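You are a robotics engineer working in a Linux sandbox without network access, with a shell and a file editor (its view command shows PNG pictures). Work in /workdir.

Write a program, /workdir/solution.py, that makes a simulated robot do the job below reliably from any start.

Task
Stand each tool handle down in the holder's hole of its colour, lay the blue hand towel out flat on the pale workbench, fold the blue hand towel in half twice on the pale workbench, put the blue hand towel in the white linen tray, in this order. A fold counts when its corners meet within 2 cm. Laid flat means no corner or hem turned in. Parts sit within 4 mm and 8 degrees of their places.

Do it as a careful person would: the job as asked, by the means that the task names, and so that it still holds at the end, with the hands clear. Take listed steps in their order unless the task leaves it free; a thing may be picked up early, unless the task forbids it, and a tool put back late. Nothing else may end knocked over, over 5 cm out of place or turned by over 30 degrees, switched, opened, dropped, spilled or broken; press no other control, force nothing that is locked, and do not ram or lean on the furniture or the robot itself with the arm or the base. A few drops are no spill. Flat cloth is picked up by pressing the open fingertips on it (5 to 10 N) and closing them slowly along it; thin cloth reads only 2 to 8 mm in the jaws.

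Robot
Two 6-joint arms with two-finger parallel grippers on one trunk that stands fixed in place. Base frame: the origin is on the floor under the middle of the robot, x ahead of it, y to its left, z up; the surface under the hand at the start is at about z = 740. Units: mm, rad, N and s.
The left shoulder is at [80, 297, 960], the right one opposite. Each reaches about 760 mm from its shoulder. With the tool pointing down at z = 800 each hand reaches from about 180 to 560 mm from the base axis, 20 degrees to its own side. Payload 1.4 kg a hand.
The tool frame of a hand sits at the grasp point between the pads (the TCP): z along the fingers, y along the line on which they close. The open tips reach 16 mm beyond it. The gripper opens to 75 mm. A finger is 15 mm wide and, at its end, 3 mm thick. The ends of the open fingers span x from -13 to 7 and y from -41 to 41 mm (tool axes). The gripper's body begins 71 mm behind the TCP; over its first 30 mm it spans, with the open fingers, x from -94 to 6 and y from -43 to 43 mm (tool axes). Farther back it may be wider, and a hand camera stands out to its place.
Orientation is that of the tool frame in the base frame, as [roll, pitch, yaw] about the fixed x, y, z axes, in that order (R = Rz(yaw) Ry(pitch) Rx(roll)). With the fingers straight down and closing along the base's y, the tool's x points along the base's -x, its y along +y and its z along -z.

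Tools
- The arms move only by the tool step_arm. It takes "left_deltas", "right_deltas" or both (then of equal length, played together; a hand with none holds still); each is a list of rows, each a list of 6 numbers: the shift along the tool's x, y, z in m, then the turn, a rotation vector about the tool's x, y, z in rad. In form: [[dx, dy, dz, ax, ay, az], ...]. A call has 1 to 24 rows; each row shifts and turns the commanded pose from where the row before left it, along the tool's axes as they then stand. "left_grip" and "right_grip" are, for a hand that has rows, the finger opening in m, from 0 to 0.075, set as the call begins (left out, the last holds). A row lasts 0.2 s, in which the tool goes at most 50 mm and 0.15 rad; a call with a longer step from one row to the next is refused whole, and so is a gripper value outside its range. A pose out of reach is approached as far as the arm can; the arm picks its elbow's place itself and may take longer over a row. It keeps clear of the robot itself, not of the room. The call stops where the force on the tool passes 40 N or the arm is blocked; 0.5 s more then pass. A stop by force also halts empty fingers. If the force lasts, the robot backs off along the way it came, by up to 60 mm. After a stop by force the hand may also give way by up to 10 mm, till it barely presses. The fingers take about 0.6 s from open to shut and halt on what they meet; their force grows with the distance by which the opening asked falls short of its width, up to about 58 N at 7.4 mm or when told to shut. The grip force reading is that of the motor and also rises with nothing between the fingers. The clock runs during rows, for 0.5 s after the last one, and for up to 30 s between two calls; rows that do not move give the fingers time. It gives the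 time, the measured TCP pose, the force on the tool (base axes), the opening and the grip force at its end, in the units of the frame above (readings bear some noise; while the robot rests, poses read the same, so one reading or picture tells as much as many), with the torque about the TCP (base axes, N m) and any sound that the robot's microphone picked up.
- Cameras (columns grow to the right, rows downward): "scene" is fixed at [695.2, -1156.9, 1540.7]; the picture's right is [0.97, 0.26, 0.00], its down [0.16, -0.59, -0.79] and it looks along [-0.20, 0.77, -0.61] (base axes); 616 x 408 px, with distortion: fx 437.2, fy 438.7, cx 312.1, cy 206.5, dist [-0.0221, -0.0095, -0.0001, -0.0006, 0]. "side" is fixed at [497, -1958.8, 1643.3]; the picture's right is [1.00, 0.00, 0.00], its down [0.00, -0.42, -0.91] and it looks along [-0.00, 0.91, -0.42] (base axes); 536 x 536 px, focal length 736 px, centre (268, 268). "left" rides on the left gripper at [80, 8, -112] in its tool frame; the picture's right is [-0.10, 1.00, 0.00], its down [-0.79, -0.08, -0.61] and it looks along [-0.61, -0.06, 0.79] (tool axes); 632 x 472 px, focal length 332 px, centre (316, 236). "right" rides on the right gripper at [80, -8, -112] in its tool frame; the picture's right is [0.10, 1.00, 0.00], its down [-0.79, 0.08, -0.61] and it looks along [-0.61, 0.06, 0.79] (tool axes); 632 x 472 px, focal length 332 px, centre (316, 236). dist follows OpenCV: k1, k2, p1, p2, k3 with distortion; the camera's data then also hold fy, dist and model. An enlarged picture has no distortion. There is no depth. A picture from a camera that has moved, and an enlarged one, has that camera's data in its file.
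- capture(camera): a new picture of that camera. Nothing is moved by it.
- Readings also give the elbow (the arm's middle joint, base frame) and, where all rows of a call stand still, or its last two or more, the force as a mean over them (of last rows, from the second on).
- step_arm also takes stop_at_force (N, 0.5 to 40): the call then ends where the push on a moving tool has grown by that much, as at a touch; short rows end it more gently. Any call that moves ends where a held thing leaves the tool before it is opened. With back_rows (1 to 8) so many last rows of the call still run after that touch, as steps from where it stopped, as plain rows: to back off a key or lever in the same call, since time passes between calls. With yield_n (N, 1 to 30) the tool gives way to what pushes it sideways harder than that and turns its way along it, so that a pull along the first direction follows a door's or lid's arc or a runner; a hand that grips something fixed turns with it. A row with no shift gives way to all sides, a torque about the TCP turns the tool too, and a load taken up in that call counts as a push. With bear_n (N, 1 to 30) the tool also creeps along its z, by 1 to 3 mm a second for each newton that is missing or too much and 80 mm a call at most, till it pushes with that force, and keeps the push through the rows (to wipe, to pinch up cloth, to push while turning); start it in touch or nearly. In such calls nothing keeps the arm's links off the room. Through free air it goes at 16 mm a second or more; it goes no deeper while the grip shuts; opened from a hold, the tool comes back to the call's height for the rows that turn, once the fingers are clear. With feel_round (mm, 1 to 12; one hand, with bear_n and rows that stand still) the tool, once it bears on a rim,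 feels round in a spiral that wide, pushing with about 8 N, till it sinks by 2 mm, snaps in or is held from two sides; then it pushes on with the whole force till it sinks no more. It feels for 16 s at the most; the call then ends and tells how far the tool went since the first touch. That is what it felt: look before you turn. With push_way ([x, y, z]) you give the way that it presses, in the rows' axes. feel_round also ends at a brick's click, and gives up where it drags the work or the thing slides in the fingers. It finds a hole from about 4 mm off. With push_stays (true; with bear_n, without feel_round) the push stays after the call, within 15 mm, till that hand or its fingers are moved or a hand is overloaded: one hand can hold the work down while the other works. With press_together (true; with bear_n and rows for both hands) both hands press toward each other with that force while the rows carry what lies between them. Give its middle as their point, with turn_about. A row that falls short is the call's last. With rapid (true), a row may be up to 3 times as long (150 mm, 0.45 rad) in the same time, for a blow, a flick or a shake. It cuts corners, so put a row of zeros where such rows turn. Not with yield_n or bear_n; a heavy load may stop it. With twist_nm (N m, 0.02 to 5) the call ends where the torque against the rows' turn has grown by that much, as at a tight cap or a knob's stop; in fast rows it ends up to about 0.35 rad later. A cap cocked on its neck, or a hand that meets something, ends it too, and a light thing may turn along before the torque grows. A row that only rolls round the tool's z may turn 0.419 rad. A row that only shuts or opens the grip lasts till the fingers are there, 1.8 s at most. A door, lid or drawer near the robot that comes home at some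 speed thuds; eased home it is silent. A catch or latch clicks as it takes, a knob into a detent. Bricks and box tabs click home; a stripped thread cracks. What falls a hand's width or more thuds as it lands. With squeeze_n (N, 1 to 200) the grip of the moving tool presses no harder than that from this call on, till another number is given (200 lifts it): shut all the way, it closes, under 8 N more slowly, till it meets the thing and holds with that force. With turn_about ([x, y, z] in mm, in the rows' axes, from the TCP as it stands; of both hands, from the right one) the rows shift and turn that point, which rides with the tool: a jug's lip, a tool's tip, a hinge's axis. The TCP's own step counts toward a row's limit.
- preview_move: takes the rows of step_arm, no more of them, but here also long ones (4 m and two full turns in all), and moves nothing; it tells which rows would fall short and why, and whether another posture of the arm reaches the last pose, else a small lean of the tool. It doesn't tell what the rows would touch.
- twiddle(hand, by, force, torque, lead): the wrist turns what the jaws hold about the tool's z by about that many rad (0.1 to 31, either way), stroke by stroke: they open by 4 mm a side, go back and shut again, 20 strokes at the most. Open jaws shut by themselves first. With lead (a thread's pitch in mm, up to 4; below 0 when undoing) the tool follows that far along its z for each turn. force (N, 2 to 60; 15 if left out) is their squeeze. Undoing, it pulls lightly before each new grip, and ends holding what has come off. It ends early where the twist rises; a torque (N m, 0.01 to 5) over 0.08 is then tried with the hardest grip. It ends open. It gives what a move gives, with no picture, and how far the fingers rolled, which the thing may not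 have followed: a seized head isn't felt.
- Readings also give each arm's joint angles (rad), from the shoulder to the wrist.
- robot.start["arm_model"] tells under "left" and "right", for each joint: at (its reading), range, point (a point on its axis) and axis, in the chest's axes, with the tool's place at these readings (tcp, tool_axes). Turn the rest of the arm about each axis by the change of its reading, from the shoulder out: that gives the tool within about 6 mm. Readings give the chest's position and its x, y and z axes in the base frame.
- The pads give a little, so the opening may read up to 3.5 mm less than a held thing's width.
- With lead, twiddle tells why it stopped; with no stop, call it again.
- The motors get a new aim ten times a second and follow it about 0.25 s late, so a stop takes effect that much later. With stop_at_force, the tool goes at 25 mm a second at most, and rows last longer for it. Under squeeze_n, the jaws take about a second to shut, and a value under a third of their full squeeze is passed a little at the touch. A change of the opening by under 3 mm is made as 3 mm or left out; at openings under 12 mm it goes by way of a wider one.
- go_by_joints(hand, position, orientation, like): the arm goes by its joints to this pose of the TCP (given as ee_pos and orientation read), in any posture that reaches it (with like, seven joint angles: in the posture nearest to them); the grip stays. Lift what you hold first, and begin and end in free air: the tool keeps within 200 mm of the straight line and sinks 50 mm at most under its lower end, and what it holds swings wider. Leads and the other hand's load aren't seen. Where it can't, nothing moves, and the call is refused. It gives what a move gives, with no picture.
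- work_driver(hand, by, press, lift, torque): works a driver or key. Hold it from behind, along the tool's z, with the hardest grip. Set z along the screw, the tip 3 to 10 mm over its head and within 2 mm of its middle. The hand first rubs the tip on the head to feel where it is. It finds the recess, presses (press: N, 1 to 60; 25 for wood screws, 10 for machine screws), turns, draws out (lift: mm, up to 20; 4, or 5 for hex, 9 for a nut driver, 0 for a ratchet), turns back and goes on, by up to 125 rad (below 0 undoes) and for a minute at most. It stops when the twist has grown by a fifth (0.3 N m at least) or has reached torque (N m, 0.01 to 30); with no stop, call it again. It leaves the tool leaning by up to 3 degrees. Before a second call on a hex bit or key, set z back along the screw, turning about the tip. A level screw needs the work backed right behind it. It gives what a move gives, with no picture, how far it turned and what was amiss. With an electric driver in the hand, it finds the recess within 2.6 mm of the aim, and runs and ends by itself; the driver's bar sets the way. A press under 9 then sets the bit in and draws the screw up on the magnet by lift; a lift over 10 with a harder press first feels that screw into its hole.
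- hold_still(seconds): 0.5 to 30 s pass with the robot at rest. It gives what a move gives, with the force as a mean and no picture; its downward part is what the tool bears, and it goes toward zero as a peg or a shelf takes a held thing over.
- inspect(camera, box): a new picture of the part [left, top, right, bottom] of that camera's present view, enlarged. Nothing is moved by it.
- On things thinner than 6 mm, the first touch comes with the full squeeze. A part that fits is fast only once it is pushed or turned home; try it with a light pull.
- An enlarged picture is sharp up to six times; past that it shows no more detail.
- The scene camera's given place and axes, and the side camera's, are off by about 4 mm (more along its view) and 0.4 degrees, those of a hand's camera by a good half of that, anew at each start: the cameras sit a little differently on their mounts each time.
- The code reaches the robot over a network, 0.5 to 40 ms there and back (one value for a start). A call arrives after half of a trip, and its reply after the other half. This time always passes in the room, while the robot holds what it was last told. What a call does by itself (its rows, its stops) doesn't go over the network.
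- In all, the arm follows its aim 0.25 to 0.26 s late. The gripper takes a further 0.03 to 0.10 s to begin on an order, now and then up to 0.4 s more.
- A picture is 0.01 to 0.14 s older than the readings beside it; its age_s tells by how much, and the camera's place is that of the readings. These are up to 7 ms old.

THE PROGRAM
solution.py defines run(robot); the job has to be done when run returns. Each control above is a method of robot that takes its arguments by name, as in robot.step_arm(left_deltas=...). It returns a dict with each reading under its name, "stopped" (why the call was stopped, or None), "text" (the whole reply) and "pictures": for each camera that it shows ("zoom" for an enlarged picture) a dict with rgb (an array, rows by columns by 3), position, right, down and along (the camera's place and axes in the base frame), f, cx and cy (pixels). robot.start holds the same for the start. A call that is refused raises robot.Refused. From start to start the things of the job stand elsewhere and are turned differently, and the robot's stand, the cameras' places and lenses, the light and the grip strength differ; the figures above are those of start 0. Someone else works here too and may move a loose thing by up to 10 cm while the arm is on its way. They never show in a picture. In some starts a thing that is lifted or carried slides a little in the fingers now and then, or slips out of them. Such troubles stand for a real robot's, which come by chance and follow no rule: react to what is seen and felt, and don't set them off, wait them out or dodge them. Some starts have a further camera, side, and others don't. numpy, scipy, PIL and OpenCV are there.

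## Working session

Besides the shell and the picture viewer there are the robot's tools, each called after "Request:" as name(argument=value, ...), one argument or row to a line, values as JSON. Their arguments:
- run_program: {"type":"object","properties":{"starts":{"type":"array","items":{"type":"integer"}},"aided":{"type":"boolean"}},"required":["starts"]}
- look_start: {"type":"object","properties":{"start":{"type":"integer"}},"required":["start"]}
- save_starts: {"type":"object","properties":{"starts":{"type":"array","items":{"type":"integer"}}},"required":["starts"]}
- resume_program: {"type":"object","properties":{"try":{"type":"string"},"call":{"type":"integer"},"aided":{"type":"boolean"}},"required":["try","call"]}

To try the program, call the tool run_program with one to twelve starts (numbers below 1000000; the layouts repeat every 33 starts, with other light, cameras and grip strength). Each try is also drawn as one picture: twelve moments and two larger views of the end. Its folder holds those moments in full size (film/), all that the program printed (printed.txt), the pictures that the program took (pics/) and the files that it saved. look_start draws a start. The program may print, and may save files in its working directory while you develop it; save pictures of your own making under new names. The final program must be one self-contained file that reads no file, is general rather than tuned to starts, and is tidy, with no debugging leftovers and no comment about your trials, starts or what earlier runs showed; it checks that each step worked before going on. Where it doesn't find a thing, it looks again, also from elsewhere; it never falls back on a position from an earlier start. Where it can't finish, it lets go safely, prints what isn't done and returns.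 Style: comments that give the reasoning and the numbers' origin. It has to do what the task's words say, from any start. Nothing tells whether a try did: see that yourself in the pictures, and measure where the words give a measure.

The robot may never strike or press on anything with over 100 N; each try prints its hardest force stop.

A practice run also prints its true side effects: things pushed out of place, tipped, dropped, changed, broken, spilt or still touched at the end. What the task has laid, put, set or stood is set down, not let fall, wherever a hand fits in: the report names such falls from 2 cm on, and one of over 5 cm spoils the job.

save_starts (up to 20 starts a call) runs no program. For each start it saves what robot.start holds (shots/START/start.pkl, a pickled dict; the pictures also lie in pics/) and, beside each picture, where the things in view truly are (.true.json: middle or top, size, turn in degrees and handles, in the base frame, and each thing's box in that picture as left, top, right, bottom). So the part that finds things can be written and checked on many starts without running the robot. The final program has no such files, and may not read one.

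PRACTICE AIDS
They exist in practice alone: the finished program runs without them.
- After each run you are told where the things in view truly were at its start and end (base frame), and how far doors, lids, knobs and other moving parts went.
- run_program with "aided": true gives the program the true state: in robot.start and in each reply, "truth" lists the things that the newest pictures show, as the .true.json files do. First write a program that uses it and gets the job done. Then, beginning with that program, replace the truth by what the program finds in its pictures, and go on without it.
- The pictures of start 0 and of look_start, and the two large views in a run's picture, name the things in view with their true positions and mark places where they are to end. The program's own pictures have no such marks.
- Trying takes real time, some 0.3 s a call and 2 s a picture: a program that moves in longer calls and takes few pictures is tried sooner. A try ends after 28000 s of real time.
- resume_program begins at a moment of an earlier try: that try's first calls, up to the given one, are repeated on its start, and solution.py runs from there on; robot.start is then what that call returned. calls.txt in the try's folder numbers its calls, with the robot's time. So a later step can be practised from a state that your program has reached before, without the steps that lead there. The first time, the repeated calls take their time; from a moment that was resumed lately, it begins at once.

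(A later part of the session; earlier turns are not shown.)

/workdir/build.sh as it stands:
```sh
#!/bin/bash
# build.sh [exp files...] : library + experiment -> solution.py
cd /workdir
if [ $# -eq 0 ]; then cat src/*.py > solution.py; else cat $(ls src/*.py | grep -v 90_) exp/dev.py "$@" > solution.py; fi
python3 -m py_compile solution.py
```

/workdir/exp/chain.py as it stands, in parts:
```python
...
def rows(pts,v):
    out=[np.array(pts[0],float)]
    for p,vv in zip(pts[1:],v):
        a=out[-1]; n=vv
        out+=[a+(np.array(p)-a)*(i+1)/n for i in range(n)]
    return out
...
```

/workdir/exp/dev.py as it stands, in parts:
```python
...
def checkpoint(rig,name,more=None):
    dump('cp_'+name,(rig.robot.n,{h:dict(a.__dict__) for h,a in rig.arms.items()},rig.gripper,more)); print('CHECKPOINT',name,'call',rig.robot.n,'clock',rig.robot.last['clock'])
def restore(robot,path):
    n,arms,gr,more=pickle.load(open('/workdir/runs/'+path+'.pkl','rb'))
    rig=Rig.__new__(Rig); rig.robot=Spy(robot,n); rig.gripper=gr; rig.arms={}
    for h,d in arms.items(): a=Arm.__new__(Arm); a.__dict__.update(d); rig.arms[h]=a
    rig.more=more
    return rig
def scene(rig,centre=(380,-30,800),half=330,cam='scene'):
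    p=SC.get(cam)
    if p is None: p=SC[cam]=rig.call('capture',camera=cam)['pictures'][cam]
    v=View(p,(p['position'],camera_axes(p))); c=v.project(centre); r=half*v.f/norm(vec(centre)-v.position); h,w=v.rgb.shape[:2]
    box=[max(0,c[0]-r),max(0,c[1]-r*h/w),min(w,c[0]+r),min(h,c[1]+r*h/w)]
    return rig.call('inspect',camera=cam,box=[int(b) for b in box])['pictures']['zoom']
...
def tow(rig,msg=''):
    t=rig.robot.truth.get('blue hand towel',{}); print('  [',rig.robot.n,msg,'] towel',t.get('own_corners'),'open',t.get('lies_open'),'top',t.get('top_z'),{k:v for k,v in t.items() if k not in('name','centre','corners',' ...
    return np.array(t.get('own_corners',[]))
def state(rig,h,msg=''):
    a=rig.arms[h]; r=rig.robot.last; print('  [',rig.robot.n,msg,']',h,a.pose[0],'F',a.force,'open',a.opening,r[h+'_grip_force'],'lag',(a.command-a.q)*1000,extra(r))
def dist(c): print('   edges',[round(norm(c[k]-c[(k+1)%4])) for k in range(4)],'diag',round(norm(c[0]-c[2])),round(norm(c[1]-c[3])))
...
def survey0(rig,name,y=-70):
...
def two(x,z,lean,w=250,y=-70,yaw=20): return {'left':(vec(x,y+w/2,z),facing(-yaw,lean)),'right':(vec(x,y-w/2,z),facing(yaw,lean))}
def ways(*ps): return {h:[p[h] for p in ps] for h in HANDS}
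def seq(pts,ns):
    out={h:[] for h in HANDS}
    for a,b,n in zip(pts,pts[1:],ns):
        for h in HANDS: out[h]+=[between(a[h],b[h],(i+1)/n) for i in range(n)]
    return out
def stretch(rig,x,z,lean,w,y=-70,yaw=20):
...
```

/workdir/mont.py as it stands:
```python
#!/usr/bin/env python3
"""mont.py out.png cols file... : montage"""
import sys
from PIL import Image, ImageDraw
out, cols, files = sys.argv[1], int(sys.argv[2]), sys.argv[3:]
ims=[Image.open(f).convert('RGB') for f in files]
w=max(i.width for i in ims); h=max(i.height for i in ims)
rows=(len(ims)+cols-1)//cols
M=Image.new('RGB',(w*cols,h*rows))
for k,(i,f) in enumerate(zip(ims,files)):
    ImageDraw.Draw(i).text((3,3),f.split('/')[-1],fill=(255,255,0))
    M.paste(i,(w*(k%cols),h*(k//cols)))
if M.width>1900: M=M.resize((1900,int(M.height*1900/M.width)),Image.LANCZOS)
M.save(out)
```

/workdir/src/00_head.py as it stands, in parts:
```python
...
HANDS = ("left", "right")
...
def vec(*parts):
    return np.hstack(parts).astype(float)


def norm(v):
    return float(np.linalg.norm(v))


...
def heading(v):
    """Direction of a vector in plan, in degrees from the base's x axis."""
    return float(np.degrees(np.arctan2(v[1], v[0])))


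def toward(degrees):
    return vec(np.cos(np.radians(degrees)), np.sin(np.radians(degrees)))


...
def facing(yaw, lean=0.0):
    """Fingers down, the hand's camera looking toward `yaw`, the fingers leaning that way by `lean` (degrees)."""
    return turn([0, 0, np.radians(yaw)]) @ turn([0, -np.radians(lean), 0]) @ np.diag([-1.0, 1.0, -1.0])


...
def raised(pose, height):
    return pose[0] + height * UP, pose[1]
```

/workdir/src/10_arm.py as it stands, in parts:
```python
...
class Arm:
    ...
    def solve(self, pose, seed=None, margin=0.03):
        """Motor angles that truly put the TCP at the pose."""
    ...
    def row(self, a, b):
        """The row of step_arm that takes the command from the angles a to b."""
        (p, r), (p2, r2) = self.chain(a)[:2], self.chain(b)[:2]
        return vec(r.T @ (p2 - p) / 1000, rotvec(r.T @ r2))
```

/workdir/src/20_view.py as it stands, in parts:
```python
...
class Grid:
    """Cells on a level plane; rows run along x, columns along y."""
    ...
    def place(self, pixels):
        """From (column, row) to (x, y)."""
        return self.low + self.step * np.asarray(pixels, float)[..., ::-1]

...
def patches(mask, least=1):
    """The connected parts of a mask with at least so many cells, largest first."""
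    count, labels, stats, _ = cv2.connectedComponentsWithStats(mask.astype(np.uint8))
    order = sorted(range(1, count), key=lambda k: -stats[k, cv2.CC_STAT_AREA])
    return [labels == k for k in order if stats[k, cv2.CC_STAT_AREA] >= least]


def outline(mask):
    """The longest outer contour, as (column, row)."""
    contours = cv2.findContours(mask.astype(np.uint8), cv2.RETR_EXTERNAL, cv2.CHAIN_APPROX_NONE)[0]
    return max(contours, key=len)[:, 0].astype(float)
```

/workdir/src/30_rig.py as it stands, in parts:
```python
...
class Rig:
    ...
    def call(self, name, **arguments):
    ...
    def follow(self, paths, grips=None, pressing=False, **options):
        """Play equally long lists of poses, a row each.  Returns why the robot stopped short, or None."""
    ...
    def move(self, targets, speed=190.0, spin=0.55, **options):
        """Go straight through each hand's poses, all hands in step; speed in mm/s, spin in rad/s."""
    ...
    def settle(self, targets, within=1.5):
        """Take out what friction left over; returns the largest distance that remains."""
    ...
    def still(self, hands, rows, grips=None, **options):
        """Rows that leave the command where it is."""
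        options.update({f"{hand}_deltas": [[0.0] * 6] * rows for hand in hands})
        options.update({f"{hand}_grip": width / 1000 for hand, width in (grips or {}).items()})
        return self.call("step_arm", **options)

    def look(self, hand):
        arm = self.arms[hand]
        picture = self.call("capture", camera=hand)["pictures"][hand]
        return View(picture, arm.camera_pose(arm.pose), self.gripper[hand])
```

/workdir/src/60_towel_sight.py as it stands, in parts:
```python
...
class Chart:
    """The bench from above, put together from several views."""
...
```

View /tmp/m.png

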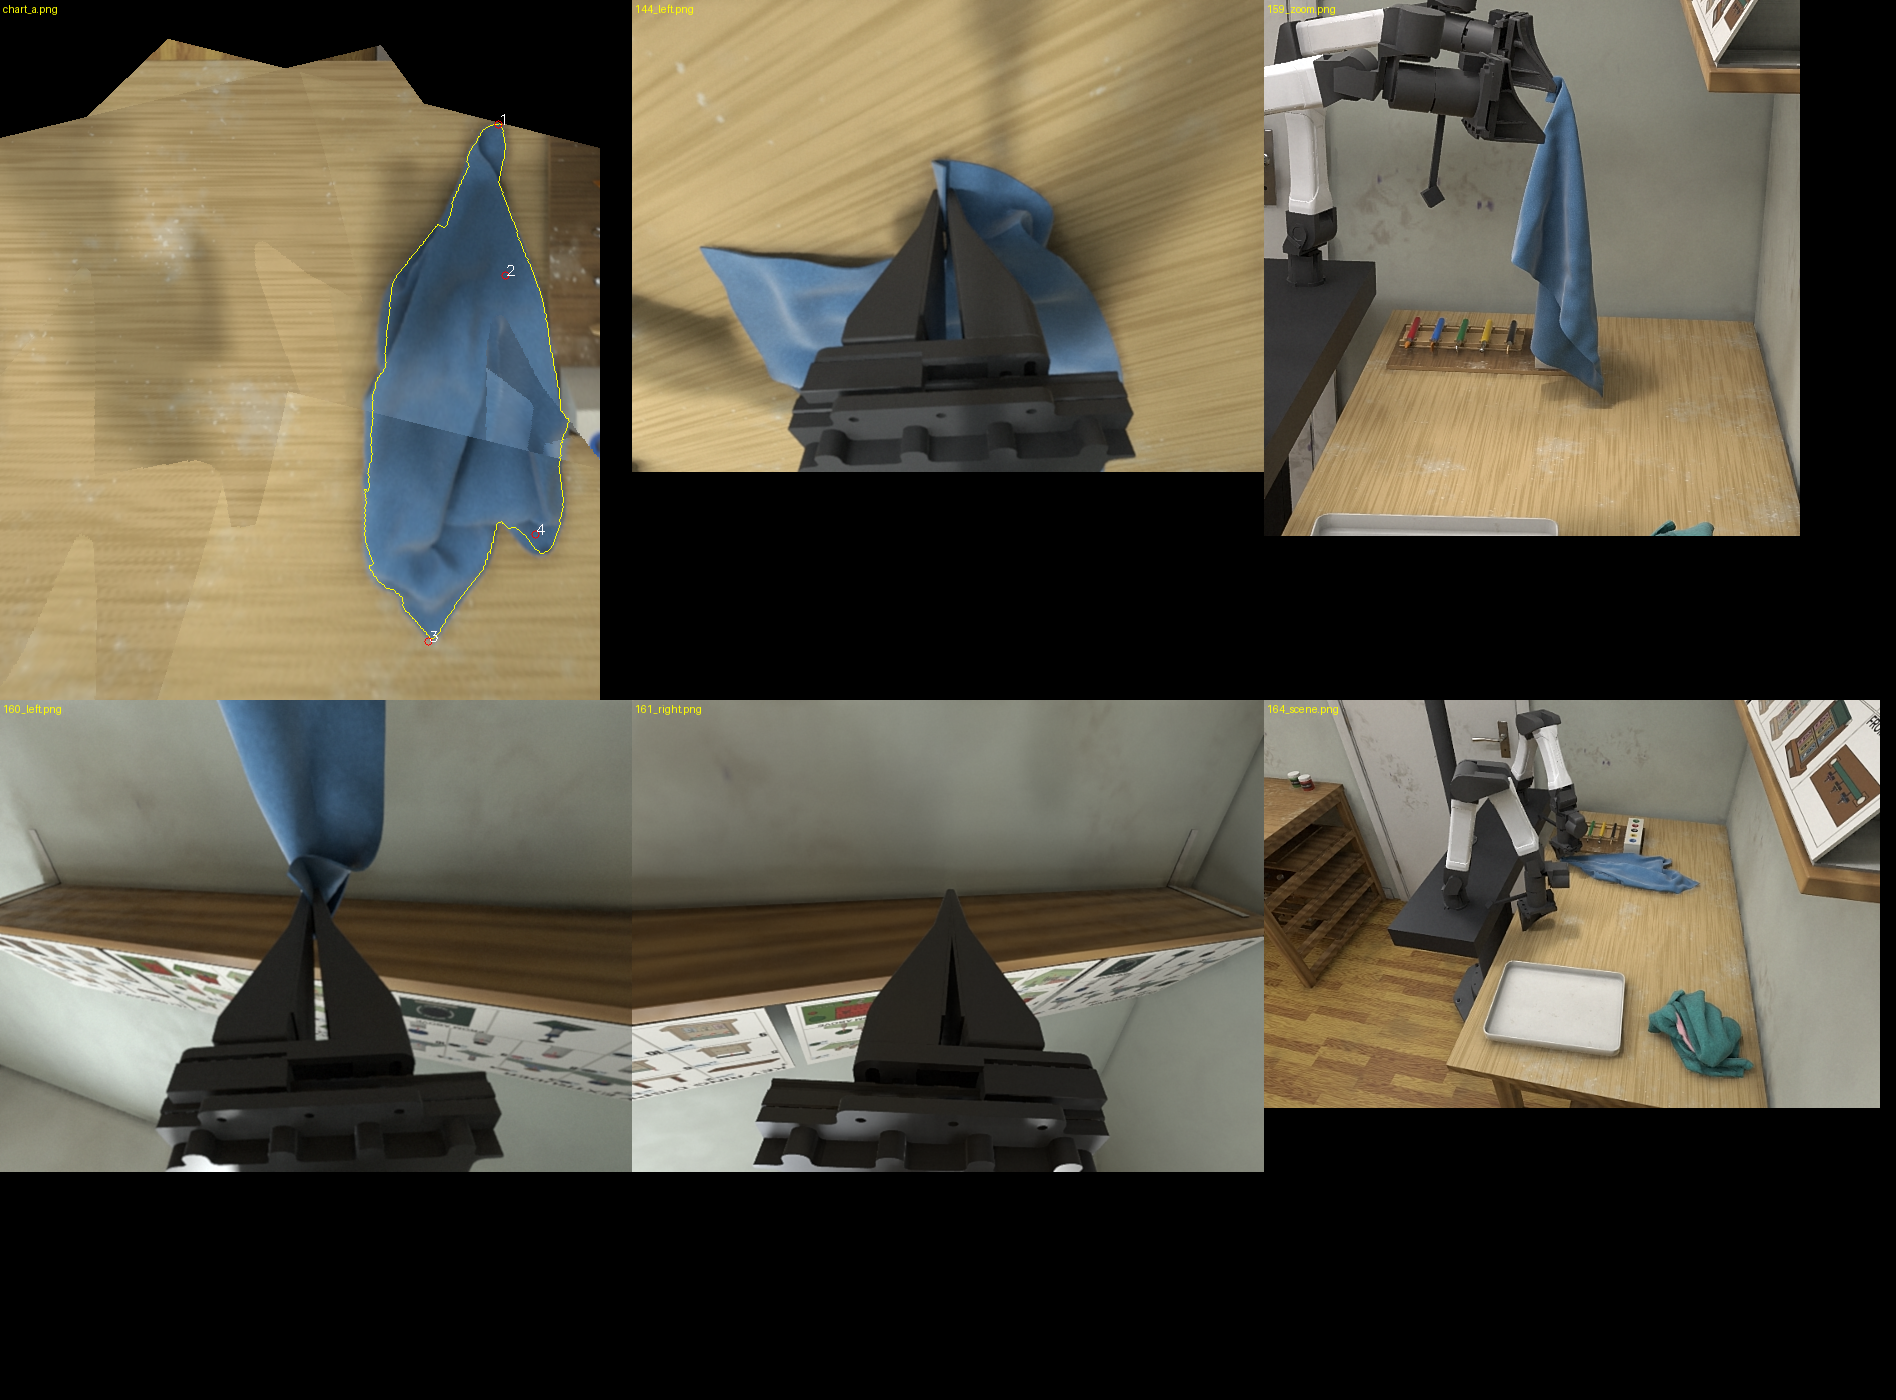

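```bash
cd /workdir; cat >> src/60_towel_sight.py <<'E'


def rim(mask, grid):
    """The outline of a mask as points 1 mm apart, anticlockwise."""
    points = ndimage.gaussian_filter1d(grid.place(outline(mask)), 1.5 / grid.step, axis=0, mode="wrap")
    if cv2.contourArea(points.astype(np.float32), oriented=True) < 0:
        points = points[::-1]
    points = np.vstack([points, points[:1]])
    along = np.r_[0, np.cumsum(np.linalg.norm(np.diff(points, axis=0), axis=1))]
    return np.column_stack([np.interp(np.arange(along[-1]), along, points[:, k]) for k in range(2)])


def cross(a, b):
    return a[..., 0] * b[..., 1] - a[..., 1] * b[..., 0]


def fit_line(points):
    """A point on the line, its direction from first to last, and the points' scatter about it."""
    middle = points.mean(axis=0)
    spread, axes = np.linalg.svd(points - middle, full_matrices=False)[1:]
    return middle, axes[0] * np.sign(axes[0] @ (points[-1] - points[0])), spread[1] / np.sqrt(len(points))


class Corner:
    """A place where the outline juts out."""

    def __init__(self, points, index):
        self.index = index
        self.point = points[index]
        around = np.roll(points, -index, axis=0)
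        (a, self.ahead, rough_a), (b, self.behind, rough_b) = fit_line(around[5:36]), fit_line(around[:-36:-1][4:])
        self.angle = np.degrees(np.arctan2(cross(self.ahead, self.behind), self.ahead @ self.behind)) % 360
        self.inward = toward(heading(self.ahead) + self.angle / 2)
        # The towel's own corner is square and sharp, with straight hems; a fold's is blunt or round.
        apex = a + self.ahead * cross(b - a, self.behind) / max(cross(self.ahead, self.behind), 0.1)
        self.flaw = abs(self.angle - 90) / 20 + max(norm(apex - self.point) - 2, 0) / 3 + (rough_a + rough_b) / 2
        if self.flaw < 1:
            self.point = apex


def corners_of(points):
    """The corners along an outline."""
    ahead, behind = np.roll(points, -22, axis=0) - points, np.roll(points, 22, axis=0) - points
    angle = np.degrees(np.arctan2(cross(ahead, behind), (ahead * behind).sum(axis=1))) % 360
    sharpest = (angle == ndimage.minimum_filter1d(angle, 51, mode="wrap")) & (angle < 140)
    return [Corner(points, index) for index in np.flatnonzero(sharpest)]
E
cat >> exp/dev.py <<'E'
def near_corner(rig,h,p,yaw,name=None):
    pose=(vec(p+35*toward(yaw),850),facing(yaw)); rig.move({h:pose},grips={h:75}); v=rig.look(h)
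    g=Grid(p-110,p+110,0.5); ch=Chart([v],g); m=patches(ch.blue)[0]
    cs=corners_of(rim(m,g)); c=min(cs,key=lambda c:norm(c.point-p))
    print('   corner',c.point,'angle',round(c.angle),'inward',round(heading(c.inward)),'flaw',round(c.flaw,2))
    return c
E
cat > exp/t7.py <<'E'
def run(robot):
    rig=restore(robot,'011_start1/cp_laid'); t=time.time()
    rig.move({'left':(vec(350,250,950),facing(-10)),'right':(vec(380,-100,900),facing(17))})
    p=vec(372,-91); h='right'; yaw=17
    for d,w,dy,steps in ((20,28,0,(20,12,0)),(22,28,45,(20,12,0)),(22,28,-45,(20,12,0)),(26,36,0,(24,12,0)),(20,28,90,(20,12,0))):
        c=near_corner(rig,h,p,yaw); p=c.point; yaw=heading(c.inward)
        spot=p+d*c.inward; R=facing(yaw+dy)
        up={h:(vec(spot,790),R)}
        rig.move(up,grips={h:w}); rig.move({h:(vec(spot,762),R)},speed=80); rig.still([h],6,bear_n=7); print('   at',rig.pose(h)[0][:2]-spot); rig.look(h)
        for s in steps: rig.still([h],3,grips={h:s},bear_n=7); 
        rig.look(h); state(rig,h,f'{d} {w} {dy}')
        rig.move({h:(vec(spot-10*c.inward,790),R)},speed=80); rig.look(h); state(rig,h)
        rig.move({h:(vec(spot-10*c.inward,764),R)},speed=80); rig.still([h],3,grips={h:30}); rig.move({h:(vec(spot,800),R)}); tow(rig); print(time.time()-t)
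    near_corner(rig,h,p,yaw)
E
./build.sh exp/t7.py
```

```text
(no output)
```

Request:
resume_program(
  try="011_start1",
  call=99,
  aided=true,
)

```text
start 1: the program ran to its end; ended at 219 s after 78 calls; force stops 0; side effects: none; picture: runs/013_start1/film.png
truly, at the start (base frame, mm): clay tool holder middle [512.0, 290.0, 771.0], turned -90.0 degrees; red round brush middle [252.0, 295.0, 767.0], turned 135.0 degrees; blue flat brush middle [297.0, 296.0, 767.0], turned 135.0 degrees; green loop tool middle [342.0, 293.0, 767.0], turned 134.0 degrees; yellow ball tool middle [387.0, 295.0, 767.0], turned 139.0 degrees; black paddle tool middle [432.0, 294.0, 767.0], turned 137.0 degrees; blue hand towel middle [371.0, -108.0, 757.0], its own corners [[438.0, -85.0, 741.0], [466.0, -171.0, 789.0], [339.0, -223.0, 741.0], [176.0, -31.0, 734.0]], 35% lying open; pale workbench top [532.0, -100.0, 740.0], turned -90.0 degrees; kit tray top [396.0, -505.0, 744.0], turned -87.0 degrees; tool rest middle [342.0, 324.0, 757.0], turned -90.0 degrees; tool board middle [387.0, 290.0, 744.0], turned -90.0 degrees
truly, at the end (base frame, mm): clay tool holder middle [512.0, 290.0, 771.0], turned -90.0 degrees; red round brush middle [252.0, 295.0, 767.0], turned 135.0 degrees; blue flat brush middle [297.0, 296.0, 767.0], turned 135.0 degrees; yellow ball tool middle [387.0, 295.0, 767.0], turned 139.0 degrees; black paddle tool middle [432.0, 294.0, 767.0], turned 137.0 degrees; blue hand towel middle [540.0, -26.0, 747.0], its own corners [[355.0, 68.0, 746.0], [321.0, -99.0, 742.0], [606.0, -195.0, 744.0], [618.0, 34.0, 744.0]], 56% lying open; pale workbench top [532.0, -100.0, 740.0], turned -90.0 degrees; kit tray top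 [396.0, -505.0, 744.0], turned -87.0 degrees; tool rest middle [342.0, 324.0, 757.0], turned -90.0 degrees; tool board middle [387.0, 290.0, 744.0], turned -90.0 degrees; white linen tray middle [396.0, -505.0, 755.0], turned -87.0 degrees
.1 lag [  3.  -15.  -14.7   8.8   7.3   0.3] ['stopped in row 3 (right hand): the held thing left the tool; the commanded pose is now the measured one']
  [ 115  ] towel [[373.0, 36.0, 758.0], [366.0, -93.0, 741.0], [645.0, -183.0, 742.0], [636.0, 44.0, 746.0]] open 0.51 top 782.0 {}
57.364907026290894
   corner [365.5 -92.4] angle 96 inward 17 flaw 0.43
   at [-2.6 -0.4]
  [ 125 22 28 45 ] right [386.6 -87.5 758.6] F [-2.3 -1.8  9. ] open 1.9 50.7 lag [ 1.8  1.  -0.4  7.2 -8.9  4.2] []
  [ 127  ] right [374.1 -94.3 765.5] F [ 3.4  2.  -2.3] open 1.9 51.0 lag [  2.4 -15.  -15.    8.8  -7.5   7.5] []
  [ 130  ] towel [[370.0, 45.0, 764.0], [357.0, -97.0, 741.0], [642.0, -186.0, 742.0], [636.0, 44.0, 746.0]] open 0.52 top 781.0 {}
98.35137343406677
   corner [357.4 -98.5] angle 59 inward 11 flaw 4.9
   at [-1.7 -1.7]
  [ 140 22 28 -45 ] right [380.2 -92.  759. ] F [-1.6 -1.5  8.9] open 2.9 10.8 lag [ 3.9  5.8  0.1 20.8 18.2  2. ] []
  [ 142  ] right [366.1 -98.3 771.3] F [ 3.8  2.2 -1.7] open 2.4 8.9 lag [  4.  -15.  -15.    8.8   7.2  -2.1] []
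  [ 145  ] towel [[364.0, 56.0, 759.0], [345.0, -101.0, 741.0], [633.0, -189.0, 745.0], [633.0, 42.0, 744.0]] open 0.55 top 781.0 {}
159.59480166435242
   corner [ 344.5 -101.3] angle 86 inward 25 flaw 1.77
   at [-5.1 -1.9]
  [ 155 26 36 0 ] right [362.  -87.3 759.6] F [-1.4 -0.6  9.1] open 0.0 38.7 lag [ 0.8 12.4 -4.1  2.9 16.5  3.1] []
   ! 156 stopped in row 2 (right hand): the held thing left the tool; the commanded pose is now the measured one ['stopped in row 2 (right hand): the held thing left the tool; the commanded pose is now the measured one']
  [ 157  ] right [351.6 -97.5 771.5] F [-0.2  0.5 -0.9] open 0.0 39.1 lag [ -0.1 -15.  -15.    8.8   7.5   7.5] ['stopped in row 2 (right hand): the held thing left the tool; the commanded pose is now the measured one']
  [ 160  ] towel [[364.0, 60.0, 759.0], [334.0, -92.0, 741.0], [628.0, -189.0, 745.0], [633.0, 42.0, 744.0]] open 0.55 top 781.0 {}
209.63543152809143
   corner [335.  -93.1] angle 98 inward 21 flaw 2.43
   at [-2.8 -2.7]
  [ 170 20 28 90 ] right [357.3 -86.3 758.8] F [-1.8 -0.6  9.4] open 2.6 7.7 lag [ -6.4   6.5   3.7  21.4 -13.1  -2.4] []
  [ 172  ] right [340.5 -92.  773. ] F [0.1 0.2 0.5] open 2.6 7.6 lag [  3.6 -15.  -14.1   8.8  -4.3   2.4] []
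  [ 175  ] towel [[355.0, 68.0, 746.0], [321.0, -99.0, 742.0], [606.0, -195.0, 744.0], [618.0, 34.0, 744.0]] open 0.56 top 781.0 {}
275.8739113807678
   corner [320.8 -98. ] angle 106 inward 23 flaw 1.27
```

```bash
cd /workdir; head -8 runs/013_start1/printed.txt; python3 - <<'E'
import glob,cv2,numpy as np
fs=sorted(glob.glob('/workdir/runs/013_start1/pics/*_right.png'))[1:]
ims=[cv2.imread(f)[60:330,170:470] for f in fs]
print(len(ims))
ims+= [np.zeros_like(ims[0])]*(24-len(ims))
cv2.imwrite('/tmp/m.png',np.vstack([np.hstack(ims[i:i+4]) for i in range(0,24,4)]))
E
```

```text
   corner [372.2 -89.7] angle 92 inward 17 flaw 0.16
   at [0. 1.]
  [ 110 20 28 0 ] right [391.8 -83.1 758.7] F [0.5 0.  9.7] open 1.4 3.9 lag [-2.9  2.  14.8 -3.   0.9 -0.4] []
   ! 111 stopped in row 3 (right hand): the held thing left the tool; the commanded pose is now the measured one ['stopped in row 3 (right hand): the held thing left the tool; the commanded pose is now the measured one']
  [ 112  ] right [377.4 -88.1 768. ] F [-0.4  0.2  0.4] open 0.5 0.1 lag [  3.  -15.  -14.7   8.8   7.3   0.3] ['stopped in row 3 (right hand): the held thing left the tool; the commanded pose is now the measured one']
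  [ 115  ] towel [[373.0, 36.0, 758.0], [366.0, -93.0, 741.0], [645.0, -183.0, 742.0], [636.0, 44.0, 746.0]] open 0.51 top 782.0 {}
57.364907026290894
   corner [365.5 -92.4] angle 96 inward 17 flaw 0.43
21
```

View /tmp/m.png

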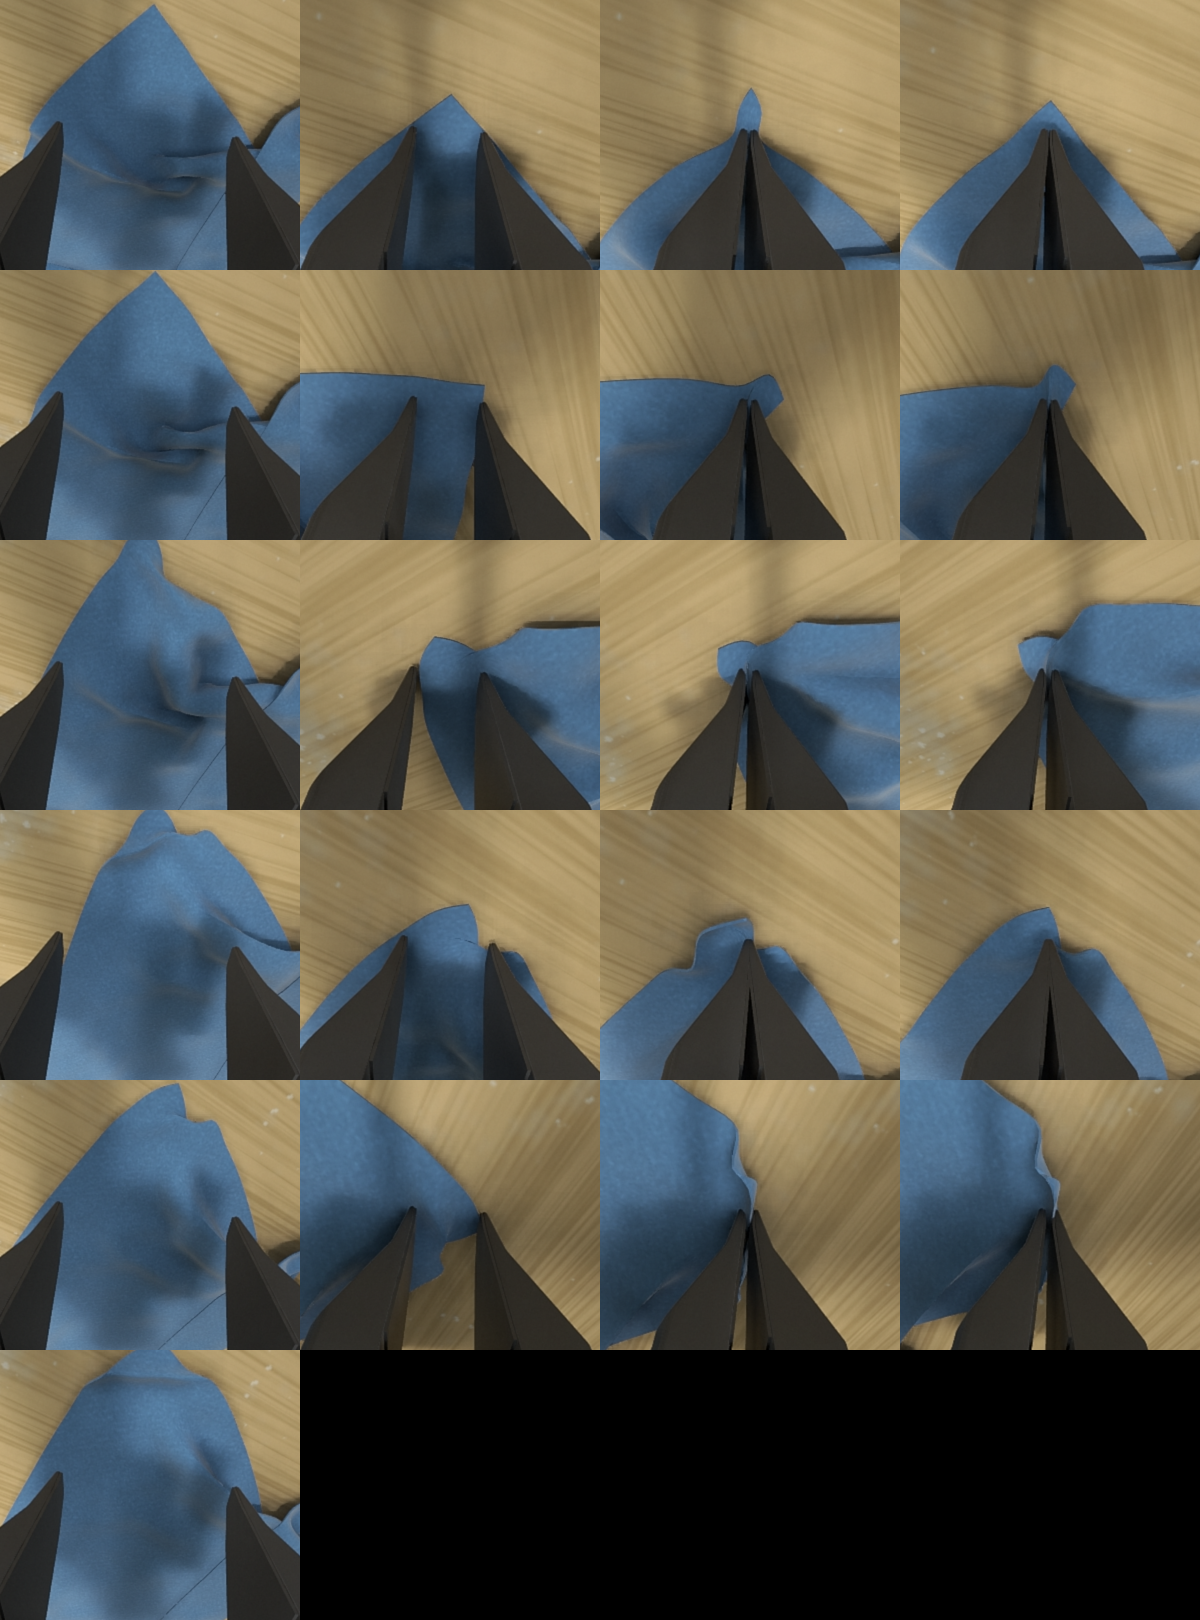

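```bash
cd /workdir; python3 mont.py /tmp/m.png 2 runs/007_start1/pics/032_left.png runs/007_start1/pics/033_right.png runs/006_start1/pics/032_left.png runs/006_start1/pics/017_right.png
```

```text
(no output)
```

View /tmp/m.png

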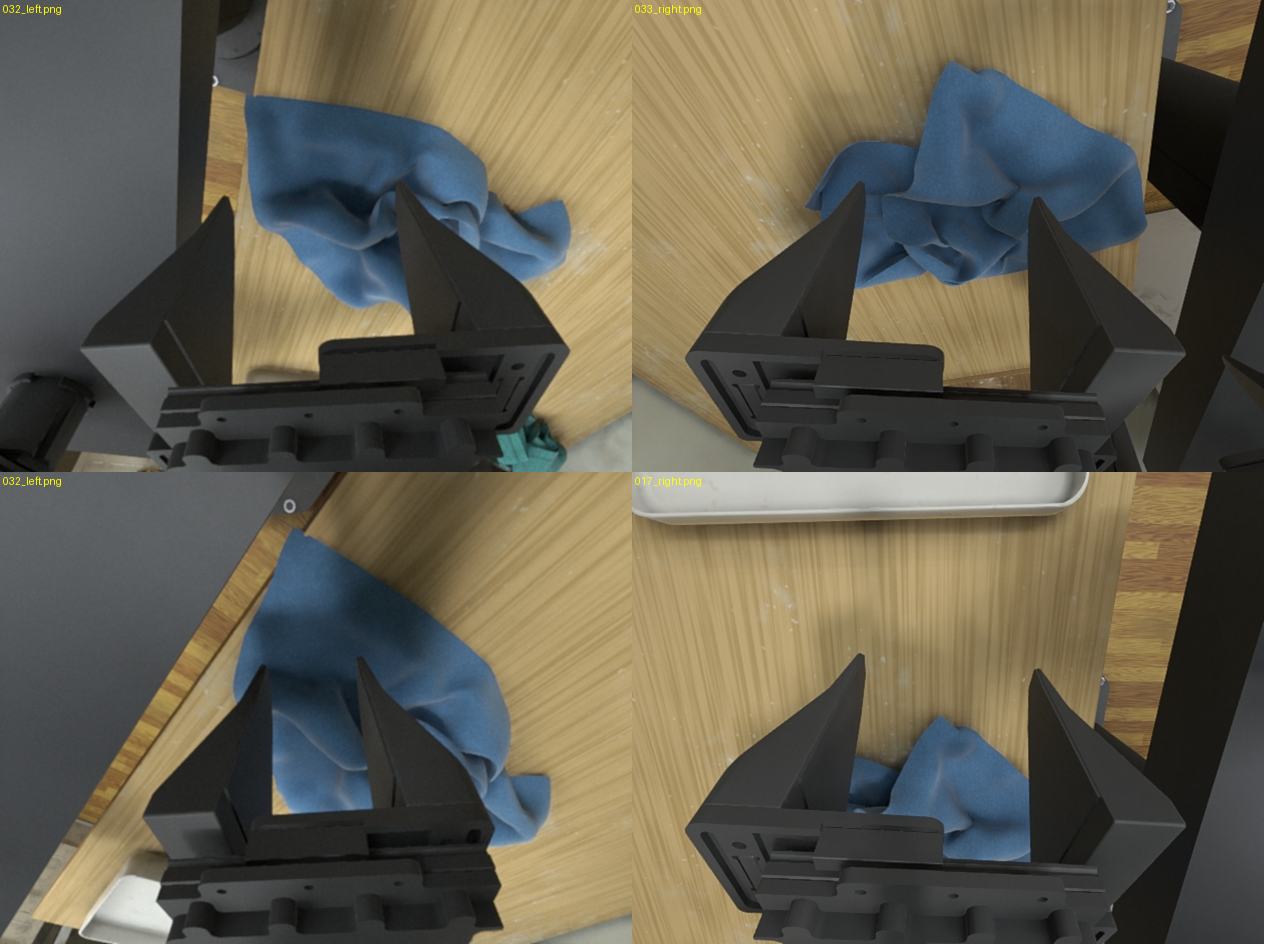

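```bash
cd /workdir; cat > exp/t8.py <<'E'
def prev(rig,targets):
    kw={}
    for h,way in targets.items():
        a=rig.arms[h]; q=a.command; rows=[]
        for p in way:
            q2=a.solve(p,q); rows.append(a.row(q,q2).tolist()); q=q2
        kw[h+'_deltas']=rows
    return rig.call('preview_move',**kw)
def run(robot):
    rig=restore(robot,'006_start1/cp_cal'); t=time.time()
    r=prev(rig,{'left':[(vec(300,0,850),facing(0)),(vec(250,-50,760),facing(0))]}); print(r.keys(),r['text'])
    def tr(h,x,y,yaw,lean,z=758):
        try: r=prev(rig,{h:[(vec(300,y,880),facing(yaw/2)),(vec(300,y,800),facing(yaw,lean)),(vec(x,y,z),facing(yaw,lean))]})
        except OutOfReach: return 'oor'
        return r['text'][:230]
    for yaw,lean in ((0,0),(0,-15),(0,-30),(-45,0),(-90,0),(-135,0),(-175,0),(-175,20)):
        print(yaw,lean,tr('left',160,-50,yaw,lean))
    for y in (50,130,200):
        for yaw,lean in ((0,0),(-45,0),(-90,0)):
            print(y,yaw,lean,tr('left',160,y,yaw,lean))
    print(time.time()-t)
    for x,yaw,lean in ((300,0,0),(300,45,0),(300,90,0),(300,90,20),(450,0,10),(450,90,0),(450,90,20),(450,60,20)):
        try:
            a=two(x,760,lean,400,0,yaw); b=two(x,760,lean,60,0,yaw); c=two(x-30,860,lean/2,400,0,yaw/2)
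            print(x,yaw,lean,prev(rig,ways(c,a,b))['text'][:400])
        except OutOfReach: print(x,yaw,lean,'oor')
E
./build.sh exp/t8.py
```

```text
(no output)
```

Request:
resume_program(
  try="006_start1",
  call=25,
)

```text
start 1: the program ran to its end; ended at 33 s after 24 calls; force stops 0; side effects: none; picture: runs/014_start1/film.png
truly, at the start (base frame, mm): clay tool holder middle [512.0, 290.0, 771.0], turned -90.0 degrees; red round brush middle [252.0, 295.0, 767.0], turned 135.0 degrees; blue flat brush middle [297.0, 296.0, 767.0], turned 135.0 degrees; green loop tool middle [342.0, 293.0, 767.0], turned 134.0 degrees; yellow ball tool middle [387.0, 295.0, 767.0], turned 139.0 degrees; black paddle tool middle [432.0, 294.0, 767.0], turned 137.0 degrees; blue hand towel middle [371.0, -108.0, 757.0], its own corners [[438.0, -85.0, 741.0], [466.0, -171.0, 789.0], [339.0, -223.0, 741.0], [176.0, -31.0, 734.0]], 35% lying open; pale workbench top [532.0, -100.0, 740.0], turned -90.0 degrees; kit tray top [396.0, -505.0, 744.0], turned -87.0 degrees; tool rest middle [342.0, 324.0, 757.0], turned -90.0 degrees; tool board middle [387.0, 290.0, 744.0], turned -90.0 degrees
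truly, at the end (base frame, mm): clay tool holder middle [512.0, 290.0, 771.0], turned -90.0 degrees; red round brush middle [252.0, 295.0, 767.0], turned 135.0 degrees; yellow ball tool middle [387.0, 295.0, 767.0], turned 139.0 degrees; black paddle tool middle [432.0, 294.0, 767.0], turned 137.0 degrees; blue hand towel middle [371.0, -108.0, 757.0], its own corners [[438.0, -85.0, 741.0], [466.0, -171.0, 789.0], [339.0, -223.0, 741.0], [176.0, -31.0, 734.0]], 35% lying open; pale workbench top [532.0, -100.0, 740.0], turned -90.0 degrees; kit tray top [396.0, -505.0, 744.0], turned -87.0 degrees; tool rest middle [342.0, 324.0, 757.0], turned -90.0 degrees; tool board middle [387.0, 290.0, 744.0], turned -90.0 degrees; white linen tray middle [396.0, -505.0, 755.0], turned -87.0 degrees
 the last pose from here)
200 -90 0 left hand would fall short: row 3 (row 3: the arm would meet the robot's body; short by 66.0 mm and 0.0 rad; no clear posture reaches the last pose from here)
4.116774082183838
300 0 0 every row is in reach
300 45 0 left hand would fall short: row 3 (row 3: the arm would meet the other arm; short by 76.0 mm and 0.0 rad; another posture of the arm reaches the last pose)
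right hand would fall short: row 3 (row 3: the arm would meet the other arm; short by 77.0 mm and 0.0 rad; another posture of the arm reaches the last pose)
300 90 0 left hand would fall short: row 3 (row 3: the arm would meet the other arm; short by 98.0 mm and 0.0 rad; another posture of the arm reaches the last pose)
right hand would fall short: row 3 (row 3: the arm would meet the other arm; short by 96.0 mm and 0.0 rad; another posture of the arm reaches the last pose)
300 90 20 left hand would fall short: row 3 (row 3: the arm would meet the other arm; short by 42.0 mm and 0.0 rad; another posture of the arm reaches the last pose)
right hand would fall short: row 3 (row 3: the arm would meet the other arm; short by 32.0 mm and 0.0 rad; another posture of the arm reaches the last pose)
450 0 10 left hand would fall short: row 3 (row 3: the arm would meet the other arm; short by 33.0 mm and 0.0 rad; another posture of the arm reaches the last pose)
right hand would fall short: row 3 (row 3: the arm would meet the other arm; short by 34.0 mm and 0.0 rad; another posture of the arm reaches the last pose)
450 90 0 left hand would fall short: row 3 (row 3: the arm would meet the other arm; short by 78.0 mm and 0.0 rad; another posture of the arm reaches the last pose)
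right hand would fall short: row 3 (row 3: the arm would meet the other arm; short by 76.0 mm and 0.0 rad; another posture of the arm reaches the last pose)
450 90 20 left hand would fall short: row 3 (row 3: the arm would meet the other arm; short by 31.0 mm and 0.0 rad; another posture of the arm reaches the last pose)
right hand would fall short: row 3 (row 3: the arm would meet the other arm; short by 21.0 mm and 0.0 rad; another posture of the arm reaches the last pose)
450 60 20 left hand would fall short: row 3 (row 3: the arm would meet the other arm; short by 23.0 mm and 0.0 rad; another posture of the arm reaches the last pose)
right hand would fall short: row 3 (row 3: the arm would meet the other arm; short by 23.0 mm and 0.0 rad; another posture of the arm reaches the last pose)
```

```bash
cd /workdir; cat runs/014_start1/printed.txt
```

```text
dict_keys(['stopped', 'text', 'every row is in reach', 'pictures']) every row is in reach
0 0 left hand would fall short: row 3 (row 3: the arm would meet the robot's body; short by 8.0 mm and 0.0 rad; no clear posture reaches the last pose from here; it does with the tool turned by [-0.192, 0.192, 0.0] rad about the base 
0 -15 every row is in reach
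0 -30 oor
-45 0 left hand would fall short: row 3 (row 3: the arm would meet the robot's body; short by 50.0 mm and 0.0 rad; no clear posture reaches the last pose from here)
-90 0 left hand would fall short: row 3 (row 3: the arm would meet the robot's body; short by 67.0 mm and 0.0 rad; no clear posture reaches the last pose from here)
-135 0 left hand would fall short: row 3 (row 3: the arm would meet the robot's body; short by 115.0 mm and 0.0 rad; no clear posture reaches the last pose from here)
-175 0 left hand would fall short: row 3 (row 3: the arm would meet the robot's body; short by 104.0 mm and 0.0 rad; no clear posture reaches the last pose from here)
-175 20 oor
50 0 0 left hand would fall short: row 3 (row 3: the arm would meet the robot's body; short by 8.0 mm and 0.0 rad; no clear posture reaches the last pose from here; it does with the tool turned by [-0.192, 0.175, 0.0] rad about the base 
50 -45 0 left hand would fall short: row 3 (row 3: the arm would meet the robot's body; short by 49.0 mm and 0.0 rad; no clear posture reaches the last pose from here)
50 -90 0 left hand would fall short: row 3 (row 3: the arm would meet the robot's body; short by 66.0 mm and 0.0 rad; no clear posture reaches the last pose from here)
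130 0 0 left hand would fall short: row 3 (row 3: the arm would meet the robot's body; short by 8.0 mm and 0.0 rad; no clear posture reaches the last pose from here; it does with the tool turned by [-0.192, 0.175, 0.0] rad about the base 
130 -45 0 left hand would fall short: row 3 (row 3: the arm would meet the robot's body; short by 50.0 mm and 0.0 rad; no clear posture reaches the last pose from here)
130 -90 0 left hand would fall short: row 3 (row 3: the arm would meet the robot's body; short by 66.0 mm and 0.0 rad; no clear posture reaches the last pose from here)
200 0 0 left hand would fall short: row 3 (row 3: the arm would meet the robot's body; short by 25.0 mm and 0.0 rad; no clear posture reaches the last pose from here; it does with the tool turned by [0.0, 0.262, 0.0] rad about the base ax
200 -45 0 left hand would fall short: row 3 (row 3: the arm would meet the robot's body; short by 51.0 mm and 0.0 rad; no clear posture reaches the last pose from here)
200 -90 0 left hand would fall short: row 3 (row 3: the arm would meet the robot's body; short by 66.0 mm and 0.0 rad; no clear posture reaches the last pose from here)
4.116774082183838
300 0 0 every row is in reach
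300 45 0 left hand would fall short: row 3 (row 3: the arm would meet the other arm; short by 76.0 mm and 0.0 rad; another posture of the arm reaches the last pose)
right hand would fall short: row 3 (row 3: the arm would meet the other arm; short by 77.0 mm and 0.0 rad; another posture of the arm reaches the last pose)
300 90 0 left hand would fall short: row 3 (row 3: the arm would meet the other arm; short by 98.0 mm and 0.0 rad; another posture of the arm reaches the last pose)
right hand would fall short: row 3 (row 3: the arm would meet the other arm; short by 96.0 mm and 0.0 rad; another posture of the arm reaches the last pose)
300 90 20 left hand would fall short: row 3 (row 3: the arm would meet the other arm; short by 42.0 mm and 0.0 rad; another posture of the arm reaches the last pose)
right hand would fall short: row 3 (row 3: the arm would meet the other arm; short by 32.0 mm and 0.0 rad; another posture of the arm reaches the last pose)
450 0 10 left hand would fall short: row 3 (row 3: the arm would meet the other arm; short by 33.0 mm and 0.0 rad; another posture of the arm reaches the last pose)
right hand would fall short: row 3 (row 3: the arm would meet the other arm; short by 34.0 mm and 0.0 rad; another posture of the arm reaches the last pose)
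450 90 0 left hand would fall short: row 3 (row 3: the arm would meet the other arm; short by 78.0 mm and 0.0 rad; another posture of the arm reaches the last pose)
right hand would fall short: row 3 (row 3: the arm would meet the other arm; short by 76.0 mm and 0.0 rad; another posture of the arm reaches the last pose)
450 90 20 left hand would fall short: row 3 (row 3: the arm would meet the other arm; short by 31.0 mm and 0.0 rad; another posture of the arm reaches the last pose)
right hand would fall short: row 3 (row 3: the arm would meet the other arm; short by 21.0 mm and 0.0 rad; another posture of the arm reaches the last pose)
450 60 20 left hand would fall short: row 3 (row 3: the arm would meet the other arm; short by 23.0 mm and 0.0 rad; another posture of the arm reaches the last pose)
right hand would fall short: row 3 (row 3: the arm would meet the other arm; short by 23.0 mm and 0.0 rad; another posture of the arm reaches the last pose)
```

```bash
cd /workdir; cat >> exp/dev.py <<'E'
def pinch1(rig,spots,width=28,steps=(19,12,0),n=7,lift=45,look=False):
    hs=list(spots)
    at=lambda z:{h:(vec(p,z),R) for h,(p,R) in spots.items()}
    rig.move(at(800),grips={h:width for h in hs})
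    rig.move(at(770),speed=80); rig.settle(at(770),3); rig.move(at(761),speed=50)
    rig.still(hs,6,bear_n=n)
    print('   at',[rig.pose(h)[0]-vec(spots[h][0],0) for h in hs])
    if look: [rig.look(h) for h in hs]
    for w in steps: rig.still(hs,3,grips={h:w for h in hs},bear_n=n)
    rig.move({h:raised(rig.pose(h),lift) for h in hs},speed=90)
    for h in hs: state(rig,h,'lifted')
    if look: [rig.look(h) for h in hs]
    assert all(rig.arms[h].opening>1 for h in hs)
E
cat > exp/t9.py <<'E'
def run(robot):
    rig=restore(robot,'006_start1/cp_cal'); t=time.time()
    a=near_corner(rig,'left',vec(180,-31),-10); b=near_corner(rig,'right',vec(339,-223),50)
    print(heading(a.ahead),heading(a.behind),heading(b.ahead),heading(b.behind))
    ya=heading(a.inward)+45; yb=heading(b.inward)-45
    pa=a.point+14*toward(ya)+16*toward(ya-90); pb=b.point+14*toward(yb)+16*toward(yb+90)
    pa[0]=max(pa[0],194); print(pa,ya,pb,yb)
    pinch1(rig,{'left':(pa,facing(ya)),'right':(pb,facing(yb))},look=True); tow(rig)
    rig.move(ways(two(330,950,15,220,yaw=15),two(500,1245,80,225,yaw=15)),speed=170)
    w=stretch(rig,500,1245,80,240,yaw=15)
    rig.still(HANDS,10); scene(rig,(500,-50,1000),400,'side'); rig.look('left'); rig.look('right'); dist(tow(rig)); print(time.time()-t)
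    checkpoint(rig,'hang',w)
    P=[two(500,1245,80,w,yaw=15),two(640,1240,82,w,yaw=15),two(640,1240,82,w,yaw=15),two(630,1150,75,w,yaw=15),two(270,790,5,w,yaw=0),two(240,770,0,w,yaw=0)]
    print(rig.follow(seq(P,[3,1,2,13,2])), rig.robot.last['clock'])
    scene(rig,(450,-50,750),300); rig.look('left'); rig.look('right');  dist(tow(rig))
    checkpoint(rig,'down',w)
    rig.still(HANDS,4,grips={h:40 for h in HANDS}); rig.look('left'); rig.look('right')
    rig.move(two(240,850,0,w,yaw=0))
    survey0(rig,'a'); checkpoint(rig,'laid'); print(time.time()-t)
E
./build.sh exp/t9.py
```

```text
(no output)
```

Request:
resume_program(
  try="006_start1",
  call=25,
  aided=true,
)

```text
start 1: the program crashed; ended at 63 s after 25 calls; force stops 0; side effects: kit towel is still touched; picture: runs/015_start1/film.png
truly, at the start (base frame, mm): clay tool holder middle [512.0, 290.0, 771.0], turned -90.0 degrees; red round brush middle [252.0, 295.0, 767.0], turned 135.0 degrees; blue flat brush middle [297.0, 296.0, 767.0], turned 135.0 degrees; green loop tool middle [342.0, 293.0, 767.0], turned 134.0 degrees; yellow ball tool middle [387.0, 295.0, 767.0], turned 139.0 degrees; black paddle tool middle [432.0, 294.0, 767.0], turned 137.0 degrees; blue hand towel middle [371.0, -108.0, 757.0], its own corners [[438.0, -85.0, 741.0], [466.0, -171.0, 789.0], [339.0, -223.0, 741.0], [176.0, -31.0, 734.0]], 35% lying open; pale workbench top [532.0, -100.0, 740.0], turned -90.0 degrees; kit tray top [396.0, -505.0, 744.0], turned -87.0 degrees; tool rest middle [342.0, 324.0, 757.0], turned -90.0 degrees; tool board middle [387.0, 290.0, 744.0], turned -90.0 degrees
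truly, at the end (base frame, mm): clay tool holder middle [512.0, 290.0, 771.0], turned -90.0 degrees; red round brush middle [252.0, 295.0, 767.0], turned 135.0 degrees; blue flat brush middle [297.0, 296.0, 767.0], turned 135.0 degrees; green loop tool middle [342.0, 293.0, 767.0], turned 134.0 degrees; yellow ball tool middle [387.0, 295.0, 767.0], turned 139.0 degrees; black paddle tool middle [432.0, 294.0, 767.0], turned 137.0 degrees; blue hand towel middle [526.0, -77.0, 1093.0], its own corners [[512.0, 63.0, 868.0], [544.0, -207.0, 869.0], [525.0, -201.0, 1215.0], [512.0, 55.0, 1216.0]], 6% lying open; pale workbench top [532.0, -100.0, 740.0], turned -90.0 degrees; kit tray top [396.0, -505.0, 744.0], turned -87.0 degrees
   corner [184.9 -25.8] angle 99 inward -41 flaw 0.49
   corner [ 334.1 -231.9] angle 107 inward 104 flaw 2.11
-90.00500937088242 8.894063337063393 50.86681242237816 158.06246998868676
[200.1 -40.6] 4.4445269830904905 [ 327.4 -211.7] 59.46464120553246
   at [array([ -1.2,   1. , 759.6]), array([ -1.6,  -1.7, 760. ])]
  [ 39 lifted ] left [201.8 -46.6 790.6] F [-0.4  0.7 -2.4] open 2.2 9.7 lag [ -3.3 -15.  -15.    8.8   7.5   2.3] []
  [ 39 lifted ] right [ 330.5 -212.8  795.8] F [ 0.5 -0.4 -1.9] open 2.2 50.8 lag [ -1.1 -15.  -12.7   8.8  -7.5   5.9] []
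  [ 41  ] towel [[438.0, -84.0, 741.0], [465.0, -171.0, 789.0], [338.0, -236.0, 768.0], [184.0, -43.0, 775.0]] open 0.32 top 795.0 {}
   w 240 got 240 [array([ 3.4, -3.6,  1.7]), array([1.6, 2.2, 1.9])]
   w 252 got 242 [array([ 3.3, -4.2,  3.5]), array([2.7, 2.4, 3. ])]
   w 264 got 245 [array([ 2.7, -4.7,  3.7]), array([-0.3,  2.6, -0.8])]
  [ 50  ] towel [[512.0, 63.0, 868.0], [544.0, -207.0, 869.0], [525.0, -201.0, 1215.0], [512.0, 55.0, 1216.0]] open 0.06 top 1272.0 {}
   edges [272, 347, 256, 348] diag 436 436
112.43712663650513
CHECKPOINT hang call 50 clock 62.4
Traceback (most recent call last):
  File "solution.py", line 728, in run
    print(rig.follow(seq(P,[3,1,2,13,2])), rig.robot.last['clock'])
          ~~~~~~~~~~^^^^^^^^^^^^^^^^^^^^^
  File "solution.py", line 325, in follow
    tracks = {hand: [self.arms[hand].command] + self.arms[hand].commands(path) for hand, path in paths.items()}
                                                ~~~~~~~~~~~~~~~~~~~~~~~~^^^^^^
  File "solution.py", line 201, in commands
    ahead = self.solve(pose, q)
  File "solution.py", line 169, in solve
    q = self.invert(nominal, self.q if seed is None else seed) - self.errors[:6]
        ~~~~~~~~~~~^^^^^^^^^^^^^^^^^^^^^^^^^^^^^^^^^^^^^^^^^^^
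  File "solution.py", line 163, in invert
    raise OutOfReach(f"the {self.hand} hand can't reach {np.round(pose[0])}")
<run_path>.OutOfReach: the left hand can't reach [ 650.   51. 1224.]
```

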